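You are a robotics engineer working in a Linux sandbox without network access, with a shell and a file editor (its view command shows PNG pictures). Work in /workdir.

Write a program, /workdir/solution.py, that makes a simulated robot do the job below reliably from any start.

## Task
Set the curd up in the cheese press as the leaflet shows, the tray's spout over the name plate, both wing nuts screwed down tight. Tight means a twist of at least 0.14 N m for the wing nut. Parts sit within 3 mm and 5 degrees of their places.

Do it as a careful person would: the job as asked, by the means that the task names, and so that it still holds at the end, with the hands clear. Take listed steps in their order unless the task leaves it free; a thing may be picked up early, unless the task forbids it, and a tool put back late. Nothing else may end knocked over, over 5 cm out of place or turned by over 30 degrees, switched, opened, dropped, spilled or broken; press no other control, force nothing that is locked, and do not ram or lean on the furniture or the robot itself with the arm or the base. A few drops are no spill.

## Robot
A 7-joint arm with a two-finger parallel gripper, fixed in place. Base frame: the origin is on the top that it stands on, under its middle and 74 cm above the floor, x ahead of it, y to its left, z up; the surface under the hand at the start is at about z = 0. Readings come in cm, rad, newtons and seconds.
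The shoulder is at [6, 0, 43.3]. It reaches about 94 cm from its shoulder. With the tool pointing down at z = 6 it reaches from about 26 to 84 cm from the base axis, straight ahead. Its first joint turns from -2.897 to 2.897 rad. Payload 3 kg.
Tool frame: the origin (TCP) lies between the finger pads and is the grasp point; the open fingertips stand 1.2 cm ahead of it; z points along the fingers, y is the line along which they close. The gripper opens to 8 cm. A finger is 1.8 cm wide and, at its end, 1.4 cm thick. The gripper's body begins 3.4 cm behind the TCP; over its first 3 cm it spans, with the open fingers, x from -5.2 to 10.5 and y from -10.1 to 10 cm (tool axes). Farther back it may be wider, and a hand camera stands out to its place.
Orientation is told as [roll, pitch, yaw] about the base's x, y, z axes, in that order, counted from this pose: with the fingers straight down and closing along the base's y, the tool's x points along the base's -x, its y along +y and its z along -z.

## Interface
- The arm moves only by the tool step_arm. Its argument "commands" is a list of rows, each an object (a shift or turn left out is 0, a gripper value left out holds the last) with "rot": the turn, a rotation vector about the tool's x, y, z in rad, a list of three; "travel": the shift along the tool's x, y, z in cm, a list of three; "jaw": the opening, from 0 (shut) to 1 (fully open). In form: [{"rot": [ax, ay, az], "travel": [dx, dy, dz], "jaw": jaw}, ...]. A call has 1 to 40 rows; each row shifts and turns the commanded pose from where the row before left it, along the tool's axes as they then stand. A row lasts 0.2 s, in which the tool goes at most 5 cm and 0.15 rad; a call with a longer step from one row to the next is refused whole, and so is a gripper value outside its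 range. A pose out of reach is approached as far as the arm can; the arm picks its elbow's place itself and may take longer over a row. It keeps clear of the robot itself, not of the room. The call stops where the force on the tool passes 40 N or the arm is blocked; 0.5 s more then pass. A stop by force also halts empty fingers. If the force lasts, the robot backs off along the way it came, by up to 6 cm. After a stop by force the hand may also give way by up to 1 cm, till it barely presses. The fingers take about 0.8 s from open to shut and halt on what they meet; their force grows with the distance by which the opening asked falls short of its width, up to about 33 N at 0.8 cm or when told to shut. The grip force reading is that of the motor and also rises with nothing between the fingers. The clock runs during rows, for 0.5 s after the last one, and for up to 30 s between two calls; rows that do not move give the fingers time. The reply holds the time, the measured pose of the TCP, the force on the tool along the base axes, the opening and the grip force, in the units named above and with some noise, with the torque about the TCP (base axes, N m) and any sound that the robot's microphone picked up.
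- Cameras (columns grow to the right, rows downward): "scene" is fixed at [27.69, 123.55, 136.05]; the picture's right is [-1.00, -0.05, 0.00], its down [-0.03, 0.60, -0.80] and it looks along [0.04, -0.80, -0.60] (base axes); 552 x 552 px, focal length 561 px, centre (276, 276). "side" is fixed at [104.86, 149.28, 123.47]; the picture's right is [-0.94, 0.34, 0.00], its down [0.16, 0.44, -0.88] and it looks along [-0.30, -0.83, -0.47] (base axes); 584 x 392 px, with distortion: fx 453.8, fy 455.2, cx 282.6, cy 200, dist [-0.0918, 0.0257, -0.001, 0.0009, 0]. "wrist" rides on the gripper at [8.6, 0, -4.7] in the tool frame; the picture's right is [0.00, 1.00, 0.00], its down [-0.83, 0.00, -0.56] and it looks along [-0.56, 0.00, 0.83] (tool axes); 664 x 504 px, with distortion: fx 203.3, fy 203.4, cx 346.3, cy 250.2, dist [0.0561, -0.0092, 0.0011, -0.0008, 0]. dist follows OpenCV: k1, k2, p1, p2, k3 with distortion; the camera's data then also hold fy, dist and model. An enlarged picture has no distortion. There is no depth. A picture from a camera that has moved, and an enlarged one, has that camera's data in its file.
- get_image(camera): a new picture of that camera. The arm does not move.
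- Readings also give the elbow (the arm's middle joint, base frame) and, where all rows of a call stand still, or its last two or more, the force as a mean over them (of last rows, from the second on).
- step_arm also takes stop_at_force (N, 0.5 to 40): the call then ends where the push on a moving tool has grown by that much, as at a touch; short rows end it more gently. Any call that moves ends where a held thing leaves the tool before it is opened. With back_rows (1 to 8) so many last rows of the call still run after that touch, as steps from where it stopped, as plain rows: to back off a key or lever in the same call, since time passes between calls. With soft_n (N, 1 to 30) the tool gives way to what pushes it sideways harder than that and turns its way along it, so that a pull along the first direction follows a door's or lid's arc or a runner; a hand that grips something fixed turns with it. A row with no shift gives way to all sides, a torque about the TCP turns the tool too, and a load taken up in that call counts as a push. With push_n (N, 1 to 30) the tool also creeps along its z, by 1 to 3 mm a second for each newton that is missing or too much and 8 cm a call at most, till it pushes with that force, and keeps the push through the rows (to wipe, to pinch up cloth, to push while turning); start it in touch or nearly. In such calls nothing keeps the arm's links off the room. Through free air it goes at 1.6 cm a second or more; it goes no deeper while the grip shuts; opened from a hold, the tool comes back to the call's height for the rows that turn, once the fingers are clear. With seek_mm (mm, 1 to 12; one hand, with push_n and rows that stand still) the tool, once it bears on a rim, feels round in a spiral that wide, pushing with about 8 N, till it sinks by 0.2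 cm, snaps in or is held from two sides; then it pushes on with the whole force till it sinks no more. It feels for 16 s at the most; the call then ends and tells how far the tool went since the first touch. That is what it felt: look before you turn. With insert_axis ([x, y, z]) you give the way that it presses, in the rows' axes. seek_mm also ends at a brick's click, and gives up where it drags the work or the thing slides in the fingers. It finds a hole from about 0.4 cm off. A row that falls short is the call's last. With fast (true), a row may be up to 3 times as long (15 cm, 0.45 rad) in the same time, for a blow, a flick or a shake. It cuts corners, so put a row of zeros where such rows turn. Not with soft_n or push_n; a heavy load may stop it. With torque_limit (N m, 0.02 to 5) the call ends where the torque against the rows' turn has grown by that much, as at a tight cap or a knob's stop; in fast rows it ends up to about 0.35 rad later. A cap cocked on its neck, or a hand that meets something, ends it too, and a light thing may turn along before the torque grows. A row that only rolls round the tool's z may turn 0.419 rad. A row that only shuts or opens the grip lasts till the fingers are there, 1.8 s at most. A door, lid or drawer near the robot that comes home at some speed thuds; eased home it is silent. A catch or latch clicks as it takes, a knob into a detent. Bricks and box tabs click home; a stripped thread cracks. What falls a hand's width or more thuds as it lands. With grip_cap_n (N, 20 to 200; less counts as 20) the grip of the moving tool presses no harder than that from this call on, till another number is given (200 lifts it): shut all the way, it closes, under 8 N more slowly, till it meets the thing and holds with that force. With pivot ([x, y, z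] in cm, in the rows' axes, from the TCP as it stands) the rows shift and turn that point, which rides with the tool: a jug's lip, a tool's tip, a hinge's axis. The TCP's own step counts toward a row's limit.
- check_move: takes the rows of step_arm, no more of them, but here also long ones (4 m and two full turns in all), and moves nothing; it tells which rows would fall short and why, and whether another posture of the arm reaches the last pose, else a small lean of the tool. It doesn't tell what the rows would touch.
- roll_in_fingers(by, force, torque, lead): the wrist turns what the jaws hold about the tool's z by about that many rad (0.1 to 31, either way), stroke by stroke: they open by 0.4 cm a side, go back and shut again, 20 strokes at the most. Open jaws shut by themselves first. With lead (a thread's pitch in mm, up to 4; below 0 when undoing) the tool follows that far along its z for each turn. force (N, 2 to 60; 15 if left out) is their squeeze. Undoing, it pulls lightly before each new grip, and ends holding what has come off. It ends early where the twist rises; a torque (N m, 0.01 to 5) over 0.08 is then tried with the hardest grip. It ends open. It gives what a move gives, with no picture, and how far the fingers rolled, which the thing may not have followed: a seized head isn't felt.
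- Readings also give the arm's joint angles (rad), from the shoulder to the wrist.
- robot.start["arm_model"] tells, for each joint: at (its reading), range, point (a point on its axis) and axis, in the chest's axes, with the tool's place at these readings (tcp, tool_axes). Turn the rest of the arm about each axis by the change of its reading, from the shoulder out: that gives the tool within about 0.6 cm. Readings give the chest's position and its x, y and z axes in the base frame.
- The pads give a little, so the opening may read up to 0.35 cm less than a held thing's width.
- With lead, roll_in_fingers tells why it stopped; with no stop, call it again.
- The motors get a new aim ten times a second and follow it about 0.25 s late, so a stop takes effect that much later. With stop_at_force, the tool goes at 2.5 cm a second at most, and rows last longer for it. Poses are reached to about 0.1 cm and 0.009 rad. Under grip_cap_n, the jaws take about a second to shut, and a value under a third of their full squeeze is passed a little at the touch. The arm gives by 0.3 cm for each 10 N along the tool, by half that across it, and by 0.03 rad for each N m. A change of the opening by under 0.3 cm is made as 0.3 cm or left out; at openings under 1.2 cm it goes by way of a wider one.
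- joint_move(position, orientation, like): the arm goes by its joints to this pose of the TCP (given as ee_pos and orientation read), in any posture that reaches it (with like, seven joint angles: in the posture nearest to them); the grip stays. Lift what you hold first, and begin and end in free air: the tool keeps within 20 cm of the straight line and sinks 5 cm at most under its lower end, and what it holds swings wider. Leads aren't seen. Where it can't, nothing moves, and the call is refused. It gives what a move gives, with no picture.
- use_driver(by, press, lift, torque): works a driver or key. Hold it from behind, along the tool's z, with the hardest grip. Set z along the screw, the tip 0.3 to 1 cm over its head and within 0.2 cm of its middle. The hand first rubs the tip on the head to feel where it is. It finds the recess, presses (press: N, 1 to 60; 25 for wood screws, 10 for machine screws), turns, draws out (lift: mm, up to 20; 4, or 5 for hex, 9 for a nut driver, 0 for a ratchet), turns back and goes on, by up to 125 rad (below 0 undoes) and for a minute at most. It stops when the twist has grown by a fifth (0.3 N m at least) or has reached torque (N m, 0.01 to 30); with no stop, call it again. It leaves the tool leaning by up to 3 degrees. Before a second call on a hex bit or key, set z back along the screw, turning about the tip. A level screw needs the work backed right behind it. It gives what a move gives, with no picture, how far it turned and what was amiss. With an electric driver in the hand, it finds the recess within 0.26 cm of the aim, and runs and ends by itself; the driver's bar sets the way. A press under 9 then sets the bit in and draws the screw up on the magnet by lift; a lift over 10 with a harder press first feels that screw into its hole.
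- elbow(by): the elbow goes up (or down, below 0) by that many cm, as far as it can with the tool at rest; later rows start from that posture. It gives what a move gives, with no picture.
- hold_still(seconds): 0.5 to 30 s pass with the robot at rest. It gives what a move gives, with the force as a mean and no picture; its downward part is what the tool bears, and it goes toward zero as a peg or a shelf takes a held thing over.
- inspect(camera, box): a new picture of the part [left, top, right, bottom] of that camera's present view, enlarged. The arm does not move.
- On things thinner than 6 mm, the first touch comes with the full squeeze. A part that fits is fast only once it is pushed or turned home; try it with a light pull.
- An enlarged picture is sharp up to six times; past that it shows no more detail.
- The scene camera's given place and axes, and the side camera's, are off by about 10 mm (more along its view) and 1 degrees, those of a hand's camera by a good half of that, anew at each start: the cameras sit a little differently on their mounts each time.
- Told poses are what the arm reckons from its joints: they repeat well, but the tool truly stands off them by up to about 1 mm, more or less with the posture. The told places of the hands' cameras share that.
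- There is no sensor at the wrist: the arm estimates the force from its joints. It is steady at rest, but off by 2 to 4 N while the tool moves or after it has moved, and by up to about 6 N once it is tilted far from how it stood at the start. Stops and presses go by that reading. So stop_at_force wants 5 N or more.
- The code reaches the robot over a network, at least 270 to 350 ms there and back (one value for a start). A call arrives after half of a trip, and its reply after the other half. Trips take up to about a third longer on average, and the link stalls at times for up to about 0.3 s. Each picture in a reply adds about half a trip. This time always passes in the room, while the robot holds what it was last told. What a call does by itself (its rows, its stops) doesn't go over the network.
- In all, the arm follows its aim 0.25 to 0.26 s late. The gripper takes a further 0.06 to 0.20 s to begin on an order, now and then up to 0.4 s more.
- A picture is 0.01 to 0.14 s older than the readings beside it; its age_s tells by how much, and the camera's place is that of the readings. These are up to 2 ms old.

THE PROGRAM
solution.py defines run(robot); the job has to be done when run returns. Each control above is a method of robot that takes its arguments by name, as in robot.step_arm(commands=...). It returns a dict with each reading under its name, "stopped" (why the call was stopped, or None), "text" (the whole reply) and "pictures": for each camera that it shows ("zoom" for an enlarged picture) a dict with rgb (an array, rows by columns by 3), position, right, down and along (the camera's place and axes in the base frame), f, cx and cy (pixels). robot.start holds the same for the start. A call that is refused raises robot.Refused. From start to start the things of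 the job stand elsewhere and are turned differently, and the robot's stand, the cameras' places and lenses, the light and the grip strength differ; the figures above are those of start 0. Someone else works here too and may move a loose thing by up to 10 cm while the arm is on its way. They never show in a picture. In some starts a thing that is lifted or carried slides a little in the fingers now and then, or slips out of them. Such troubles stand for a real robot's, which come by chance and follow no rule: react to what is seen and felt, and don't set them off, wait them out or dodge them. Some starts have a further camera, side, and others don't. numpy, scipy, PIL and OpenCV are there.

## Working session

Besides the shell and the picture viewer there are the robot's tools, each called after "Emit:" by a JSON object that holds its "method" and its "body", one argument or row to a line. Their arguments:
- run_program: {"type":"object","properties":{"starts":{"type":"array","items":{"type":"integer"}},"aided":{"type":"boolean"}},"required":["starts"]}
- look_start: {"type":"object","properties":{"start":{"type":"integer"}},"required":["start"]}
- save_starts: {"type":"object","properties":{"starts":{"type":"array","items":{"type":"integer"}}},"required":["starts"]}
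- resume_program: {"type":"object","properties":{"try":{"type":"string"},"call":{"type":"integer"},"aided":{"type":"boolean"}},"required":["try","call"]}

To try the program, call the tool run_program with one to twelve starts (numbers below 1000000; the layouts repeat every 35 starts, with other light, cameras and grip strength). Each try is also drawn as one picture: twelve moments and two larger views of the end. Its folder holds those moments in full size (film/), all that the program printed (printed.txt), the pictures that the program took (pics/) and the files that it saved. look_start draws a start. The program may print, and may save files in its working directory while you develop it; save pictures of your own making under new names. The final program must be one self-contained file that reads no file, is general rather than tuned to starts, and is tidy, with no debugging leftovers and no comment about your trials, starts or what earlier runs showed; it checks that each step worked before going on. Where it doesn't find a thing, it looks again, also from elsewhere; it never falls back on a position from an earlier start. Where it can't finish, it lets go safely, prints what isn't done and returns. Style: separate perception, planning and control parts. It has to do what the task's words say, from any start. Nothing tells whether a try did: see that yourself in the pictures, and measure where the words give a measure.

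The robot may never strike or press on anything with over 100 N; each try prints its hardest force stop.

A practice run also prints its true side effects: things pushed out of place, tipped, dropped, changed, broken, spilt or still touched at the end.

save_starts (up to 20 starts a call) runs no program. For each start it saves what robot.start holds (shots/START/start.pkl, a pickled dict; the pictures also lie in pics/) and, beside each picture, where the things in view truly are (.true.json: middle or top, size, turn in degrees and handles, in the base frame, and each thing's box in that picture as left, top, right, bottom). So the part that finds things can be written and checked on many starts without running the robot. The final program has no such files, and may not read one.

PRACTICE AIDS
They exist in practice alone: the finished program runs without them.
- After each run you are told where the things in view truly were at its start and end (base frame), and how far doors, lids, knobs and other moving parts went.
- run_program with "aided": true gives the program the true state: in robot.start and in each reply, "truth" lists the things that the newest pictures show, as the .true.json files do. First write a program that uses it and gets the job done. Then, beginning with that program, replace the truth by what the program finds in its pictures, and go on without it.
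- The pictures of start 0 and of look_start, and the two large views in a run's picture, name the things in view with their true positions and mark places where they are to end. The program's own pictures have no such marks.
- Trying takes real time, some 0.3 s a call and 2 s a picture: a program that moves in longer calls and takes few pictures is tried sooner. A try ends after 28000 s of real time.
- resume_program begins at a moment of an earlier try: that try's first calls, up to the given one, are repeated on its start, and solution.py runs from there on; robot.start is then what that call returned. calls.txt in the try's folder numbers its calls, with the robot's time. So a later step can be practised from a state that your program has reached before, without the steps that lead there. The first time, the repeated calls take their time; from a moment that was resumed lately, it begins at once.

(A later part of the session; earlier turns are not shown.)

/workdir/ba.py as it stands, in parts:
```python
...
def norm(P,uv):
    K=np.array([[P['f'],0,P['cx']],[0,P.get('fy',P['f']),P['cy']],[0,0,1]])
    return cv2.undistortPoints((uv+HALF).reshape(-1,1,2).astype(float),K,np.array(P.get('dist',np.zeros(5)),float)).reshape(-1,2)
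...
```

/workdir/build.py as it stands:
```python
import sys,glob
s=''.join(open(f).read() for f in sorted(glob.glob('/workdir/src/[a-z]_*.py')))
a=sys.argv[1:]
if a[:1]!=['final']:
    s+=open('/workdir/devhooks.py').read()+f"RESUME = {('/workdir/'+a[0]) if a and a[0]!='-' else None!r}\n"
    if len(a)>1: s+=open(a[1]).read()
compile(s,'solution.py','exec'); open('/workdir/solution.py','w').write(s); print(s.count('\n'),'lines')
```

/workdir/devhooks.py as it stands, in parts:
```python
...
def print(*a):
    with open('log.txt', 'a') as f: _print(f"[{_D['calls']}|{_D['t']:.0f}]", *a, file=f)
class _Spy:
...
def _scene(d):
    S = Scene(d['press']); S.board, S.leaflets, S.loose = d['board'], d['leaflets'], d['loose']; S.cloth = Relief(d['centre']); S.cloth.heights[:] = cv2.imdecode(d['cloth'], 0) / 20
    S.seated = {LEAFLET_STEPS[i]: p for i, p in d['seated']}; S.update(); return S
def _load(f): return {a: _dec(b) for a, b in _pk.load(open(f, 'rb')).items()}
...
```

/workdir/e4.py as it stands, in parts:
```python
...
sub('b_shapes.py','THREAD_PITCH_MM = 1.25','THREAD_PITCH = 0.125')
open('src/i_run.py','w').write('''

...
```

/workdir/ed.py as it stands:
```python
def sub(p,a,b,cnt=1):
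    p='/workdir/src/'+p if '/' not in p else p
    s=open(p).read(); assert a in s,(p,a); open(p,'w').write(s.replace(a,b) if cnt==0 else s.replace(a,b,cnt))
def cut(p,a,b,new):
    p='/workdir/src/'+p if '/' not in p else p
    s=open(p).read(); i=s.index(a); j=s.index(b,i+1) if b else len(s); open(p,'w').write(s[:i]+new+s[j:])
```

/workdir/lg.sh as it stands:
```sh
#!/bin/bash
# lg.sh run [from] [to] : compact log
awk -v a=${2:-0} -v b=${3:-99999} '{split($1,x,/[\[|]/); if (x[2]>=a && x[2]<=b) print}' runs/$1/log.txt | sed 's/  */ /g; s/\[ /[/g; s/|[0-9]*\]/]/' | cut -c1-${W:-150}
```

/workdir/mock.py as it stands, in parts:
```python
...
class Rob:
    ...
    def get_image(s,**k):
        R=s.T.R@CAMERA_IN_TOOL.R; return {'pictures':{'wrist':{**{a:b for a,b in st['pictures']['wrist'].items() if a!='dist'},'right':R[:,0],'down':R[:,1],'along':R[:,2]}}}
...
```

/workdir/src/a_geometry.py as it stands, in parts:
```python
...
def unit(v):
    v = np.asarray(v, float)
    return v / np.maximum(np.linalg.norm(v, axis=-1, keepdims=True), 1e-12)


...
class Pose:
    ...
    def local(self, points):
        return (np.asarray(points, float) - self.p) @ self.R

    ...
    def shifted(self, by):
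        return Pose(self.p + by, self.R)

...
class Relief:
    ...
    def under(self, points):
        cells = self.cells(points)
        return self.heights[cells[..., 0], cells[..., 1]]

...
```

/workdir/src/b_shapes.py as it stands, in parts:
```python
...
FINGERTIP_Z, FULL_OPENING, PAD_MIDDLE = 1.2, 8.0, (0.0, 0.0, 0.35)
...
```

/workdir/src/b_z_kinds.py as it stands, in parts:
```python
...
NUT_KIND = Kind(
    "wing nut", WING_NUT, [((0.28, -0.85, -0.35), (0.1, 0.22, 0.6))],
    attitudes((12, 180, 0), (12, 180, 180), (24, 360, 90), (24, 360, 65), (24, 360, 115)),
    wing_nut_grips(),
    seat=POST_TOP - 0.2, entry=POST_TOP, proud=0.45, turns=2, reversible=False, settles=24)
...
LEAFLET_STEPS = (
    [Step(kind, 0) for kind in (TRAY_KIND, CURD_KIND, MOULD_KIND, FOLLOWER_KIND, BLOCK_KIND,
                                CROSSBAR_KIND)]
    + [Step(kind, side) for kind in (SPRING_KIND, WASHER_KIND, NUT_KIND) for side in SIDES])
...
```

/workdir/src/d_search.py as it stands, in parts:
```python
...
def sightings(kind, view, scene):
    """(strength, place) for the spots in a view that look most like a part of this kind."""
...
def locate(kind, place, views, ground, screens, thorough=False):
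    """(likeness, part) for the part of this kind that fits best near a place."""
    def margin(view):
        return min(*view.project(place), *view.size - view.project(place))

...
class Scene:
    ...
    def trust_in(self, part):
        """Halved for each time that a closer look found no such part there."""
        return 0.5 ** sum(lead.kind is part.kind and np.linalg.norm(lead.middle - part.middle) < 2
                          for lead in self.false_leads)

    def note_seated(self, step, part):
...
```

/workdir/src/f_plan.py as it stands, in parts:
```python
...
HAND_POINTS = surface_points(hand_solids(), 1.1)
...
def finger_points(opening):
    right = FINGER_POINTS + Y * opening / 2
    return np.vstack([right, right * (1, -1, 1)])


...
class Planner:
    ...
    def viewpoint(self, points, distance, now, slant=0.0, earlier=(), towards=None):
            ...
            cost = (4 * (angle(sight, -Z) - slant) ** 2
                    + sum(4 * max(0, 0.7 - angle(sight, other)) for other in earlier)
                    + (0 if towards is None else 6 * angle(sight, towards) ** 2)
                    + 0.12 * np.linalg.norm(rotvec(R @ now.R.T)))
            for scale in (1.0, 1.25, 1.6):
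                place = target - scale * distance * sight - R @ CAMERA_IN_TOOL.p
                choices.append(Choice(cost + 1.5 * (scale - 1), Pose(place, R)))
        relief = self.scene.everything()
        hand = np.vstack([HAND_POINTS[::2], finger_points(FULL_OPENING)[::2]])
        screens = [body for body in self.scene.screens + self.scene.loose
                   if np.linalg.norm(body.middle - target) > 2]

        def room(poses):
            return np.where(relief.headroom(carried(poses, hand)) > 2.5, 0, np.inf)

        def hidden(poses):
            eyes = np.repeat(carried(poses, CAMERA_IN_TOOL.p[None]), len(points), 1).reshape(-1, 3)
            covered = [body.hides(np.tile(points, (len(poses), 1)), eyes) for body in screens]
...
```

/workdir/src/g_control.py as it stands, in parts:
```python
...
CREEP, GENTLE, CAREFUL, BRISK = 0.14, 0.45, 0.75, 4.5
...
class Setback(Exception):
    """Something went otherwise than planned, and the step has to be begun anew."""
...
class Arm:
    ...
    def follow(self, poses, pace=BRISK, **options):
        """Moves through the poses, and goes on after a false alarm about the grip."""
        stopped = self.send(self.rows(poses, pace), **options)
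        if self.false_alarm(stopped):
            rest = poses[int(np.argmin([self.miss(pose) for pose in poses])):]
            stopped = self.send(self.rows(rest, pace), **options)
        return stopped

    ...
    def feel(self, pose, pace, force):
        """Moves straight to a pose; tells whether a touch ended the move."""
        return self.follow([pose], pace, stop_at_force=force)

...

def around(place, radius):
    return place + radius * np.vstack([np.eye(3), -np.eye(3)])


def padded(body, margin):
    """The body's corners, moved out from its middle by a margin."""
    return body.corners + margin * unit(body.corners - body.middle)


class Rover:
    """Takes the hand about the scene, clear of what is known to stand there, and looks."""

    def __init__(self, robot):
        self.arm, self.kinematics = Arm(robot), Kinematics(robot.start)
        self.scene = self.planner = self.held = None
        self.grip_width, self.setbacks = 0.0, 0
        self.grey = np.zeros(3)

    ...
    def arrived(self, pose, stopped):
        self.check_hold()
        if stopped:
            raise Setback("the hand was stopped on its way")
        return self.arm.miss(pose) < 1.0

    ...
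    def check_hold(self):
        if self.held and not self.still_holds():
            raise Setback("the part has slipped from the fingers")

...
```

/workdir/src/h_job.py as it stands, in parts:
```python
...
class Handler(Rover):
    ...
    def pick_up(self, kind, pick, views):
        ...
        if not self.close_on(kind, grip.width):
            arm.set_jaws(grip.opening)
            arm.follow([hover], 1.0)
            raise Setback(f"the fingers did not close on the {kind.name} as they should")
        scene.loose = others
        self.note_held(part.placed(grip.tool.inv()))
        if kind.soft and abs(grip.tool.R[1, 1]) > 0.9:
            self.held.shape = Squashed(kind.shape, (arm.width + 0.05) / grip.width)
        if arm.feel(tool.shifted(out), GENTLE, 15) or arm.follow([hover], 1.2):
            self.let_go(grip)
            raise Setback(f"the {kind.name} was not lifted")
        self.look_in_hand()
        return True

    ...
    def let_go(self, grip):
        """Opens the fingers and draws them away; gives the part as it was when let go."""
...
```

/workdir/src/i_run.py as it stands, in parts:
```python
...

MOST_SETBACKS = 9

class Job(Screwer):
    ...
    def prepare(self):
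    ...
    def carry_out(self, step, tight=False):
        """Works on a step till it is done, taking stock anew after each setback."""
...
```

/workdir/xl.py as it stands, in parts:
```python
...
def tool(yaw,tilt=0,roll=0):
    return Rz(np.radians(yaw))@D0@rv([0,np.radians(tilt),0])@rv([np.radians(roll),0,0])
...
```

```bash
cd /workdir && cat dl.py; cat runs/038_start98/printed.txt | head; ls runs/038_start98 | grep -v "pkl\|jpg"; cat > t20.py <<'EOF'
exec(open('/workdir/dl.py').read())
for f in ('survey_21','survey_533','survey_570'):
    d=_load(f'runs/038_start97/{f}.pkl'); S=_scene(d); views=d['views']; B=S.press.pose
    spots=sorted((sp for v in views for sp in sightings(NUT_KIND,v,S)),key=lambda s:-s[0])
    print(f); tried=[]
    for st,pl in spots:
        if any(np.linalg.norm((pl-p)[:2])<.7 for p in tried): continue
        tried.append(pl); sc,p=locate(NUT_KIND,pl,views,S.ground,S.screens)
        print(f'  {st:.2f} {B.local(pl)[:2].round()} {sc:.2f} cloth {S.cloth.under(pl):.1f}')
EOF
OMP_NUM_THREADS=1 python3 t20.py
```

```text
# offline: full source + dev loaders
import sys,glob,time,pickle,json,os
for f in sorted(glob.glob('/workdir/src/[a-z]_*.py')): exec(compile(open(f).read(),f,'exec'))
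_h=open('/workdir/devhooks.py').read(); _p=print
exec(_h[:_h.index('@_wrap(View')]); print=_p
_d=open('/workdir/dv.py').read(); exec(_d[_d.index('from mont'):])
calls.txt
film
film.png
log.txt
pics
printed.txt
solution.py
survey_21
  0.22 [ 8. 22.] 0.29 cloth 0.0
  0.21 [ 9. 28.] 0.17 cloth 0.0
  0.21 [26. -8.] 0.53 cloth 0.0
  0.20 [35. -7.] 0.26 cloth 0.0
  0.16 [ 8. 20.] 0.29 cloth 0.2
  0.10 [23. 33.] 0.30 cloth 4.4
  0.07 [23. 24.] 0.19 cloth 2.2
survey_533
  0.25 [ 8. 21.] 0.28 cloth 0.3
  0.20 [35. -7.] 0.27 cloth 0.0
  0.18 [ 8. 20.] 0.24 cloth 0.1
  0.11 [24. 32.] 0.28 cloth 4.0
  0.09 [-9.  2.] 0.25 cloth 0.0
  0.07 [12. 32.] 0.18 cloth 4.0
  0.07 [23. 25.] 0.23 cloth 2.7
survey_570
  0.24 [ 8. 22.] 0.34 cloth 0.9
  0.19 [-6. -1.] 0.21 cloth 0.0
  0.17 [35. -7.] 0.31 cloth 0.0
  0.16 [ 9. 21.] 0.26 cloth 1.5
  0.07 [36. -5.] 0.31 cloth 0.0
  0.06 [22. 25.] 0.22 cloth 4.0
```

```bash
cd /workdir && cat > x_e.py <<'EOF'
from ed import sub, cut
f='src/h_job.py'
sub(f,'''        if arm.feel(tool.shifted(out), GENTLE, 15) or arm.follow([hover], 1.2):
''','''        snagged = all(arm.feel(tool.shifted(out), GENTLE, 15) for _ in range(2))
        if snagged or arm.follow([hover], 1.2):
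''')
sub(f,'''            self.let_go(grip)
            raise Setback(f"the {kind.name} was not lifted")''','''            self.check_hold()
            self.let_go(grip)
            raise Setback(f"the {kind.name} was not lifted")''')
sub('src/i_run.py','MOST_SETBACKS = 9','MOST_SETBACKS = 14')
f='src/g_control.py'
cut(f,'def around(place, radius):','class Rover:','')
s=open('src/a_geometry.py').read()
s+='''

def around(place, radius):
    return place + radius * np.vstack([np.eye(3), -np.eye(3)])


def padded(body, margin):
    """The body's corners, moved out from its middle by a margin."""
    return body.corners + margin * unit(body.corners - body.middle)
'''
open('src/a_geometry.py','w').write(s)
sub('src/d_search.py','''        """Halved for each time that a closer look found no such part there."""
        return 0.5 ** sum(lead.kind is part.kind and np.linalg.norm(lead.middle - part.middle) < 2
                          for lead in self.false_leads)
''','''        """Lessened beside a cloth, and for each time that a closer look found no such part."""
        doubts = sum(lead.kind is part.kind and np.linalg.norm(lead.middle - part.middle) < 2
                     for lead in self.false_leads)
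        return 0.5 ** doubts * (0.65 if self.cloth.under(around(part.middle, 3)).any() else 1)
''')
EOF
python3 x_e.py; cat ed.py; grep -n "^class Rover" -B6 src/g_control.py; ls runs/038_start104/state_*; W=170 ./lg.sh 038_start104 20 52; sed -n 25,46p runs/038_start104/calls.txt | tr '\n' ';'
cat > x_a.py <<'EOF'
_ga = _Spy.__getattr__
def _g2(s, n):
    f = _ga(s, n)
    def g(**k):
        r = f(**k)
        if n in ('joint_move', 'step_arm'):
            t = s.r.get_image(camera='scene')['truth']
            print('TRUTH', n, r['ee_pos'], np.array(r['joint angles']), [str(x)[:150] for x in t if 'bed' in str(x)][:1])
        return r
    return g
_Spy.__getattr__ = _g2
def _run(s):
    s.prepare(); s.carry_out(LEAFLET_STEPS[0])
Job.run = _run
EOF
python3 build.py runs/038_start104/state_25.pkl x_a.py
```

```text
def sub(p,a,b,cnt=1):
    p='/workdir/src/'+p if '/' not in p else p
    s=open(p).read(); assert a in s,(p,a); open(p,'w').write(s.replace(a,b) if cnt==0 else s.replace(a,b,cnt))
def cut(p,a,b,new):
    p='/workdir/src/'+p if '/' not in p else p
    s=open(p).read(); i=s.index(a); j=s.index(b,i+1) if b else len(s); open(p,'w').write(s[:i]+new+s[j:])
133-            corner = np.clip((low + high - size) / 2, 0, whole.size - size)
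134-            frame = [float(v) for v in (*corner, *(corner + size))]
135-            picture = self.robot.inspect(camera="wrist", box=frame)["pictures"]["zoom"]
136-        return View(picture, self.tool.p, self.width, self.mount)
137-
138-
139:class Rover:
runs/038_start104/state_108.pkl
runs/038_start104/state_202.pkl
runs/038_start104/state_238.pkl
runs/038_start104/state_25.pkl
runs/038_start104/state_273.pkl
runs/038_start104/state_309.pkl
runs/038_start104/state_346.pkl
runs/038_start104/state_381.pkl
runs/038_start104/state_488.pkl
runs/038_start104/state_525.pkl
runs/038_start104/state_567.pkl
runs/038_start104/state_645.pkl
runs/038_start104/state_784.pkl
runs/038_start104/state_815.pkl
[21] SURVEY ['tra[-20. 7.]', 'cur[-33. 5.]', 'mou[-19. -9.]', 'fol[-37. -14.]', 'blo[28. 14.]', 'cro[-4. -17.]', 'spr[21. 16.]', 'spr[-8. 10.]', 'was[17. 1.]', 'was[24. 1
[25] press [49.84 15.84 -0.01] -135.06 0.72
[25] STEP tray 0 cpu 18
[30] exam tray at [-20.03 6.76 2.28] axis [0. -0. 1.] [0.8, 0.69]
[30] plan seat=True 0.5+0.6 tilt 10>10 lean 0 grip [-4.86 3.3 2.04] w 0.3 cpu 2
[45] hand 0.81 d [-0.02 -0. 0.06] rot [-0.5 0.2 -0.2] w 0.29
[51] hand 0.80 d [0. 0.01 0.01] rot [0. -0. -0.] w 0.29
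[51] Setback with the tray: the seat is not seen where it was
25 52.6 s inspect;26 55.8 s joint_move;27 56.2 s inspect;28 59.2 s joint_move;29 61.3 s joint_move;30 61.7 s inspect;31 68.4 s step_arm;32 69.8 s joint_move;33 73.6 s joint_move;34 77.4 s joint_move;35 78.9 s joint_move;36 80.1 s joint_move;37 80.5 s check_move;38 80.9 s inspect;39 82.7 s step_arm;40 85.1 s step_arm;41 87.4 s step_arm;42 88.8 s step_arm;43 90.4 s step_arm;44 91.9 s step_arm;45 92.3 s inspect;46 94.1 s joint_move;2997 lines
```

Emit:
{"method": "resume_program", "body": {
  "try": "038_start104",
  "call": 25,
  "aided": true
}}

```text
start 104: the program ran to its end; ended at 143 s after 74 calls; force stops 0; side effects: none; picture: runs/043_start104/film.png
truly, at the start (base frame, cm): whey tray middle [68.8, 25.2, 2.3], turned -135.0 degrees; drained curd middle [76.4, 35.9, 3.6], turned 64.0 degrees; cheese mould middle [56.6, 35.9, 4.5], turned -132.0 degrees; follower disc middle [66.7, 52.0, 1.6], turned 26.0 degrees; pressure block middle [39.9, -13.6, 2.6], turned 174.0 degrees; press crossbar middle [40.9, 30.8, 1.9], turned -13.0 degrees; press spring middle [46.0, -10.2, 1.4], turned 18.0 degrees; thick washer middle [38.5, 3.2, 2.3], turned -135.0 degrees; press spring middle [62.8, 14.6, 2.6], turned 42.0 degrees; thick washer middle [33.6, -1.8, 2.3], turned -135.0 degrees; wing nut middle [33.6, 8.1, 2.1], turned 9.0 degrees; wing nut middle [25.5, 3.5, 2.3], turned -135.0 degrees; yellow t-shirt middle [57.5, -14.4, 3.2], its own corners (two of the hem, then the upper outer ends) [[53.0, -10.3, 0.2], [57.2, -13.7, 0.1], [52.8, -23.9, 0.1], [59.4, -5.3, 0.1]], the middle of its top edge [62.7, -20.9, 0.3], 19% lying open; cheese press bed middle [49.9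, 15.9, 9.7], turned -135.0 degrees; grey dairy board middle [48.4, 17.3, 1.3], turned -135.0 degrees; cheese press leaflet middle [82.5, 6.6, 13.3], turned -138.0 degrees
truly, at the end (base frame, cm): whey tray middle [49.2, 16.7, 4.8], turned -136.0 degrees; drained curd middle [76.4, 35.8, 3.6], turned 64.0 degrees; cheese mould middle [56.6, 35.9, 4.5], turned -132.0 degrees; follower disc middle [66.7, 52.0, 1.6], turned 26.0 degrees; pressure block middle [39.9, -13.6, 2.6], turned 174.0 degrees; press crossbar middle [40.9, 30.8, 1.9], turned -13.0 degrees; press spring middle [46.0, -10.2, 1.4], turned 18.0 degrees; thick washer middle [38.5, 3.2, 2.3], turned -135.0 degrees; press spring middle [62.8, 14.6, 2.6], turned 42.0 degrees; wing nut middle [33.8, 8.1, 2.0], turned 9.0 degrees; wing nut middle [25.5, 3.5, 2.3], turned -135.0 degrees; cheese press bed middle [50.0, 15.9, 9.7], turned -136.0 degrees; grey dairy board middle [48.4, 17.3, 1.3], turned -135.0 degrees; yellow t-shirt middle [57.5, -14.4, 3.2], its own corners (two of the hem, then the upper outer ends) [[53.0, -10.3, 0.2], [57.2, -13.7, 0.1], [52.8, -23.9, 0.1], [59.4, -5.3, 0.1]], the middle of its top edge [62.7, -20.9, 0.3], 19% lying open; cheese press leaflet middle [82.5, 6.6, 13.3], turned -138.0 degrees
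```

```bash
cd /workdir && W=260 ./lg.sh 043_start104
```

```text
[25] STEP tray 0 cpu 1
[26] TRUTH joint_move [69.28, 25.29, 23.71] [0.34 0.79 0.05 1.35 -0.03 1.26 -3.13] ["{'name': 'cheese press bed', 'centre': [49.9, 15.9, 9.7], 'size': [22.0, 13.0, 17.1], 'yaw': -135.0, 'tilt': 0, 'foot_top_z': [1.2, 18.3]}"]
[28] TRUTH joint_move [65.64, 24.34, 19.2] [0.35 0.59 0.03 1.91 -0.02 0.56 -3.13] ["{'name': 'cheese press bed', 'centre': [49.9, 15.9, 9.7], 'size': [22.0, 13.0, 17.1], 'yaw': -135.0, 'tilt': 0, 'foot_top_z': [1.2, 18.3]}"]
[29] TRUTH joint_move [56.77, 20.36, 19.37] [0.38 0.39 -0.02 2.47 -0.1 -0.14 -3.06] ["{'name': 'cheese press bed', 'centre': [49.9, 15.9, 9.7], 'size': [22.0, 13.0, 17.1], 'yaw': -135.0, 'tilt': 0, 'foot_top_z': [1.2, 18.3]}"]
[30] exam tray at [-20.03 6.77 2.28] axis [0. -0. 1.] [0.79, 0.69]
[30] plan seat=True 0.5+0.6 tilt 10>10 lean 0 grip [-4.86 3.3 2.04] w 0.3 cpu 2
[31] TRUTH step_arm [56.69, 20.95, 19.51] [0.38 0.39 -0. 2.47 -0.1 -0.14 -3.06] ["{'name': 'cheese press bed', 'centre': [50.1, 15.7, 10.0], 'size': [22.0, 13.0, 17.1], 'yaw': -135.0, 'tilt': 2, 'foot_top_z': [1.2, 18.8]}"]
[32] TRUTH joint_move [56.69, 20.93, 22.22] [0.35 0.31 0.02 2.48 -0.11 -0.07 -3.05] ["{'name': 'cheese press bed', 'centre': [50.0, 15.9, 9.7], 'size': [22.0, 13.0, 17.1], 'yaw': -136.0, 'tilt': 0, 'foot_top_z': [1.2, 18.3]}"]
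[33] TRUTH joint_move [69.5, 22.75, 21.04] [0.33 0.6 0.02 1.86 0.02 0.51 -1.01] ["{'name': 'cheese press bed', 'centre': [50.0, 15.9, 9.7], 'size': [22.0, 13.0, 17.1], 'yaw': -136.0, 'tilt': 0, 'foot_top_z': [1.2, 18.3]}"]
[34] TRUTH joint_move [75.41, 25.41, 22.19] [0.33 0.89 -0.01 1.24 0.19 1.1 1.01] ["{'name': 'cheese press bed', 'centre': [50.0, 15.9, 9.7], 'size': [22.0, 13.0, 17.1], 'yaw': -136.0, 'tilt': 0, 'foot_top_z': [1.2, 18.3]}"]
[35] TRUTH joint_move [75.42, 25.45, 9.72] [0.32 1.13 -0. 1.14 0.2 0.96 0.99] ["{'name': 'cheese press bed', 'centre': [50.0, 15.9, 9.7], 'size': [22.0, 13.0, 17.1], 'yaw': -136.0, 'tilt': 0, 'foot_top_z': [1.2, 18.3]}"]
[36] TRUTH joint_move [75.46, 25.44, 7.2] [0.32 1.19 0. 1.1 0.2 0.94 0.98] ["{'name': 'cheese press bed', 'centre': [50.0, 15.9, 9.7], 'size': [22.0, 13.0, 17.1], 'yaw': -136.0, 'tilt': 0, 'foot_top_z': [1.2, 18.3]}"]
[39] TRUTH step_arm [75.41, 25.46, 3.82] [0.32 1.28 0. 1.02 0.19 0.93 0.98] ["{'name': 'cheese press bed', 'centre': [50.0, 15.9, 9.7], 'size': [22.0, 13.0, 17.1], 'yaw': -136.0, 'tilt': 0, 'foot_top_z': [1.2, 18.3]}"]
[40] TRUTH step_arm [75.46, 25.49, 3.22] [0.32 1.3 0. 0.99 0.19 0.93 0.98] ["{'name': 'cheese press bed', 'centre': [50.0, 15.9, 9.7], 'size': [22.0, 13.0, 17.1], 'yaw': -136.0, 'tilt': 0, 'foot_top_z': [1.2, 18.3]}"]
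[41] TRUTH step_arm [75.45, 25.49, 3.24] [0.32 1.3 0. 0.99 0.19 0.93 0.98] ["{'name': 'cheese press bed', 'centre': [50.0, 15.9, 9.7], 'size': [22.0, 13.0, 17.1], 'yaw': -136.0, 'tilt': 0, 'foot_top_z': [1.2, 18.3]}"]
[42] TRUTH step_arm [75.47, 25.49, 4.2] [0.32 1.28 0. 1.01 0.19 0.94 0.98] ["{'name': 'cheese press bed', 'centre': [50.0, 15.9, 9.7], 'size': [22.0, 13.0, 17.1], 'yaw': -136.0, 'tilt': 0, 'foot_top_z': [1.2, 18.3]}"]
[43] TRUTH step_arm [75.45, 25.4, 7.12] [0.32 1.2 -0. 1.09 0.19 0.95 0.98] ["{'name': 'cheese press bed', 'centre': [50.0, 15.9, 9.7], 'size': [22.0, 13.0, 17.1], 'yaw': -136.0, 'tilt': 0, 'foot_top_z': [1.2, 18.3]}"]
[44] hand 0.81 d [0.02 -0.01 0.06] rot [-0.5 0.3 -0.2] w 0.29
[45] TRUTH joint_move [75.39, 25.36, 14.51] [0.33 1.03 -0.01 1.19 0.19 1.01 0.99] ["{'name': 'cheese press bed', 'centre': [50.0, 15.9, 9.7], 'size': [22.0, 13.0, 17.1], 'yaw': -136.0, 'tilt': 0, 'foot_top_z': [1.2, 18.3]}"]
[46] TRUTH joint_move [75.43, 25.42, 22.12] [0.33 0.9 -0.01 1.23 0.18 1.11 1.01] ["{'name': 'cheese press bed', 'centre': [50.0, 15.9, 9.7], 'size': [22.0, 13.0, 17.1], 'yaw': -136.0, 'tilt': 0, 'foot_top_z': [1.2, 18.3]}"]
[47] TRUTH joint_move [55.62, 16.92, 22.12] [0.31 0.31 -0.01 2.25 0.24 0.69 0.9 ] ["{'name': 'cheese press bed', 'centre': [50.0, 15.9, 9.7], 'size': [22.0, 13.0, 17.1], 'yaw': -136.0, 'tilt': 0, 'foot_top_z': [1.2, 18.3]}"]
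[48] TRUTH joint_move [55.66, 16.88, 9.58] [0.28 0.61 0.03 2.18 0.3 0.45 0.83] ["{'name': 'cheese press bed', 'centre': [50.0, 15.9, 9.7], 'size': [22.0, 13.0, 17.1], 'yaw': -136.0, 'tilt': 0, 'foot_top_z': [1.2, 18.3]}"]
[49] TRUTH joint_move [55.7, 16.89, 8.39] [0.28 0.65 0.04 2.17 0.3 0.43 0.82] ["{'name': 'cheese press bed', 'centre': [50.0, 15.9, 9.7], 'size': [22.0, 13.0, 17.1], 'yaw': -136.0, 'tilt': 0, 'foot_top_z': [1.2, 18.3]}"]
[50] hand 0.81 d [0. 0.01 0.01] rot [0. 0. -0.] w 0.29
[50] seat shift [0.16 0.02 0. ]
[51] TRUTH step_arm [55.77, 16.89, 6.77] [0.28 0.69 0.04 2.15 0.31 0.41 0.81] ["{'name': 'cheese press bed', 'centre': [50.0, 15.9, 9.7], 'size': [22.0, 13.0, 17.1], 'yaw': -136.0, 'tilt': 0, 'foot_top_z': [1.2, 18.3]}"]
[52] TRUTH step_arm [55.74, 16.89, 6.84] [0.28 0.69 0.04 2.15 0.31 0.4 0.82] ["{'name': 'cheese press bed', 'centre': [50.0, 15.9, 9.7], 'size': [22.0, 13.0, 17.1], 'yaw': -136.0, 'tilt': 0, 'foot_top_z': [1.2, 18.3]}"]
[53] TRUTH step_arm [55.87, 16.78, 6.76] [0.27 0.69 0.04 2.15 0.31 0.41 0.81] ["{'name': 'cheese press bed', 'centre': [50.0, 15.9, 9.7], 'size': [22.0, 13.0, 17.1], 'yaw': -136.0, 'tilt': 0, 'foot_top_z': [1.2, 18.3]}"]
[54] TRUTH step_arm [55.78, 16.92, 6.82] [0.28 0.69 0.04 2.15 0.31 0.41 0.81] ["{'name': 'cheese press bed', 'centre': [50.0, 15.9, 9.7], 'size': [22.0, 13.0, 17.1], 'yaw': -136.0, 'tilt': 0, 'foot_top_z': [1.2, 18.3]}"]
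[55] TRUTH step_arm [55.8, 16.81, 6.72] [0.27 0.69 0.04 2.15 0.31 0.41 0.81] ["{'name': 'cheese press bed', 'centre': [50.0, 15.9, 9.7], 'size': [22.0, 13.0, 17.1], 'yaw': -136.0, 'tilt': 0, 'foot_top_z': [1.2, 18.3]}"]
[56] TRUTH step_arm [55.8, 16.85, 5.81] [0.27 0.72 0.04 2.13 0.31 0.39 0.81] ["{'name': 'cheese press bed', 'centre': [50.0, 15.9, 9.7], 'size': [22.0, 13.0, 17.1], 'yaw': -136.0, 'tilt': 0, 'foot_top_z': [1.2, 18.3]}"]
[56] lower True [-0. -0.01 0.02] drop 0.0 F [1. 0.1 -2. ]
[57] TRUTH step_arm [55.82, 16.85, 5.83] [0.27 0.72 0.04 2.13 0.31 0.39 0.81] ["{'name': 'cheese press bed', 'centre': [50.0, 15.9, 9.7], 'size': [22.0, 13.0, 17.1], 'yaw': -136.0, 'tilt': 0, 'foot_top_z': [1.2, 18.3]}"]
[58] TRUTH step_arm [55.8, 16.87, 9.85] [0.28 0.61 0.03 2.18 0.3 0.46 0.83] ["{'name': 'cheese press bed', 'centre': [50.0, 15.9, 9.7], 'size': [22.0, 13.0, 17.1], 'yaw': -136.0, 'tilt': 0, 'foot_top_z': [1.2, 18.3]}"]
[59] TRUTH joint_move [55.85, 16.86, 17.32] [0.3 0.42 0. 2.23 0.27 0.59 0.87] ["{'name': 'cheese press bed', 'centre': [50.0, 15.9, 9.7], 'size': [22.0, 13.0, 17.1], 'yaw': -136.0, 'tilt': 0, 'foot_top_z': [1.2, 18.3]}"]
[60] TRUTH joint_move [46.83, 18.46, 19.59] [0.42 0.19 0. 2.57 -0.01 0.39 1.11] ["{'name': 'cheese press bed', 'centre': [50.0, 15.9, 9.7], 'size': [22.0, 13.0, 17.1], 'yaw': -136.0, 'tilt': 0, 'foot_top_z': [1.2, 18.3]}"]
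[62] TRUTH joint_move [47.35, 14.44, 19.58] [0.31 0.17 0.02 2.6 0. 0.37 -0.56] ["{'name': 'cheese press bed', 'centre': [50.0, 15.9, 9.7], 'size': [22.0, 13.0, 17.1], 'yaw': -136.0, 'tilt': 0, 'foot_top_z': [1.2, 18.3]}"]
[63] seat check tray: 0.75 off [-0.03 -0.04 0. ] tilt 0.6 ok
[63] The press is set up, and both wing nuts are tight.
[64] TRUTH step_arm [47.35, 14.44, 19.58] [0.31 0.17 0.02 2.6 0. 0.37 -0.56] ["{'name': 'cheese press bed', 'centre': [50.0, 15.9, 9.7], 'size': [22.0, 13.0, 17.1], 'yaw': -136.0, 'tilt': 0, 'foot_top_z': [1.2, 18.3]}"]
[65] TRUTH step_arm [47.31, 14.45, 23.62] [0.31 0.05 0.02 2.61 0.01 0.48 -0.56] ["{'name': 'cheese press bed', 'centre': [50.0, 15.9, 9.7], 'size': [22.0, 13.0, 17.1], 'yaw': -136.0, 'tilt': 0, 'foot_top_z': [1.2, 18.3]}"]
[66] TRUTH step_arm [47.31, 14.48, 34.0] [0.31 -0.2 0.03 2.55 0.01 0.79 -0.56] ["{'name': 'cheese press bed', 'centre': [50.0, 15.9, 9.7], 'size': [22.0, 13.0, 17.1], 'yaw': -136.0, 'tilt': 0, 'foot_top_z': [1.2, 18.3]}"]
[66] END cpu 9
```

```bash
cd /workdir && sed -n '/^class Relief/,$p' src/a_geometry.py
```

```text
class Relief:
    """How high things stand over the table, as a grid round a centre."""

    CELL, HALF = 0.125, (480, 420)

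    def __init__(self, centre):
        self.centre = centre
        self.heights = np.zeros((2 * self.HALF[0], 2 * self.HALF[1]), np.float32)

    def with_bodies(self, bodies, heights=0.0):
        relief = Relief(self.centre)
        np.maximum(self.heights, heights, out=relief.heights)
        for body in bodies:
            for solid in body.shape.solids:
                corners = body.pose(solid.corners)
                cells = self.cells(corners)
                low, high = np.maximum(cells.min(0) - 1, 0), cells.max(0) + 2
                window = relief.heights[low[0]:high[0], low[1]:high[1]]
                above = self.places(np.argwhere(np.ones(window.shape)) + low, 60.0)
                down = np.tile(-body.pose.R[2], (len(above), 1))
                top = 60.0 - solid.entry(body.pose.local(above), down, 0.0)
                np.maximum(window, top.reshape(window.shape), out=window)
        return relief

    def cells(self, points):
        cells = self.centre.local(points)[..., :2] / self.CELL + self.HALF
        return np.clip(cells, 0, np.array(self.heights.shape) - 1).astype(np.int32)

    def places(self, cells, z):
        local = (cells + 0.5 - self.HALF) * self.CELL
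        return self.centre(np.concatenate([local, np.full_like(local[..., :1], z)], -1))

    def under(self, points):
        cells = self.cells(points)
        return self.heights[cells[..., 0], cells[..., 1]]

    def landing(self, origin, ray, over):
        """Where a downward ray first comes within over of the top."""
        points = origin + np.arange(4, 150, 0.2)[:, None] * ray
        return points[np.argmax(points[:, 2] - over <= self.under(points))]

    def widened(self):
        """(margin, heights) with everything grown sideways by rising margins."""
        levels, heights = [(0.0, self.heights)], self.heights
        for step in range(1, 13):
            kernel = cv2.MORPH_RECT if step % 2 else cv2.MORPH_CROSS
            heights = cv2.dilate(heights, cv2.getStructuringElement(kernel, (3, 3)))
            if step in (1, 2, 4, 7, 12):
                levels.append((step * self.CELL, heights))
        return levels

    def gaps(self, points):
        """For sets of points, the least height over each widened top."""
        index = self.cells(points) @ np.array([self.heights.shape[1], 1], np.int32)
        return [(points[..., 2] - heights.take(index)).min(-1) for _, heights in self.widened]

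    def headroom(self, points):
        """For sets of points, the least height over everything that is near them."""
        cells = self.cells(points)
        return (points[..., 2] - self.widened[-1][1][cells[..., 0], cells[..., 1]]).min(-1)

    def clearance(self, points):
        """How far sets of points keep from everything. Room underneath counts double."""
        margins = [margin for margin, _ in self.widened]
        least = [np.maximum(margin, 2 * gap)
                 for margin, gap in zip([-np.inf] + margins, self.gaps(points))]
        return np.minimum(np.min(least, axis=0), margins[-1])


def around(place, radius):
    return place + radius * np.vstack([np.eye(3), -np.eye(3)])


def padded(body, margin):
    """The body's corners, moved out from its middle by a margin."""
    return body.corners + margin * unit(body.corners - body.middle)
```

```bash
cd /workdir && cat > x_e.py <<'EOF'
from ed import sub, cut
sub('src/f_plan.py','''        hand = np.vstack([HAND_POINTS[::2], finger_points(FULL_OPENING)[::2]])
''','''        hand = np.vstack([HAND_POINTS[::2]] + [finger_points(opening)[::3]
                                               for opening in (1.0, 4.5, FULL_OPENING)])
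''')
EOF
python3 x_e.py; python3 build.py && OMP_NUM_THREADS=1 python3 mock.py runs/010_start6/survey_41.pkl 6; tail -2 /tmp/mock/log.txt; grep -c Setback /tmp/mock/log.txt
```

```text
2984 lines
[613|745] The press is set up, and both wing nuts are tight.
[616|746] END cpu 31
0
```

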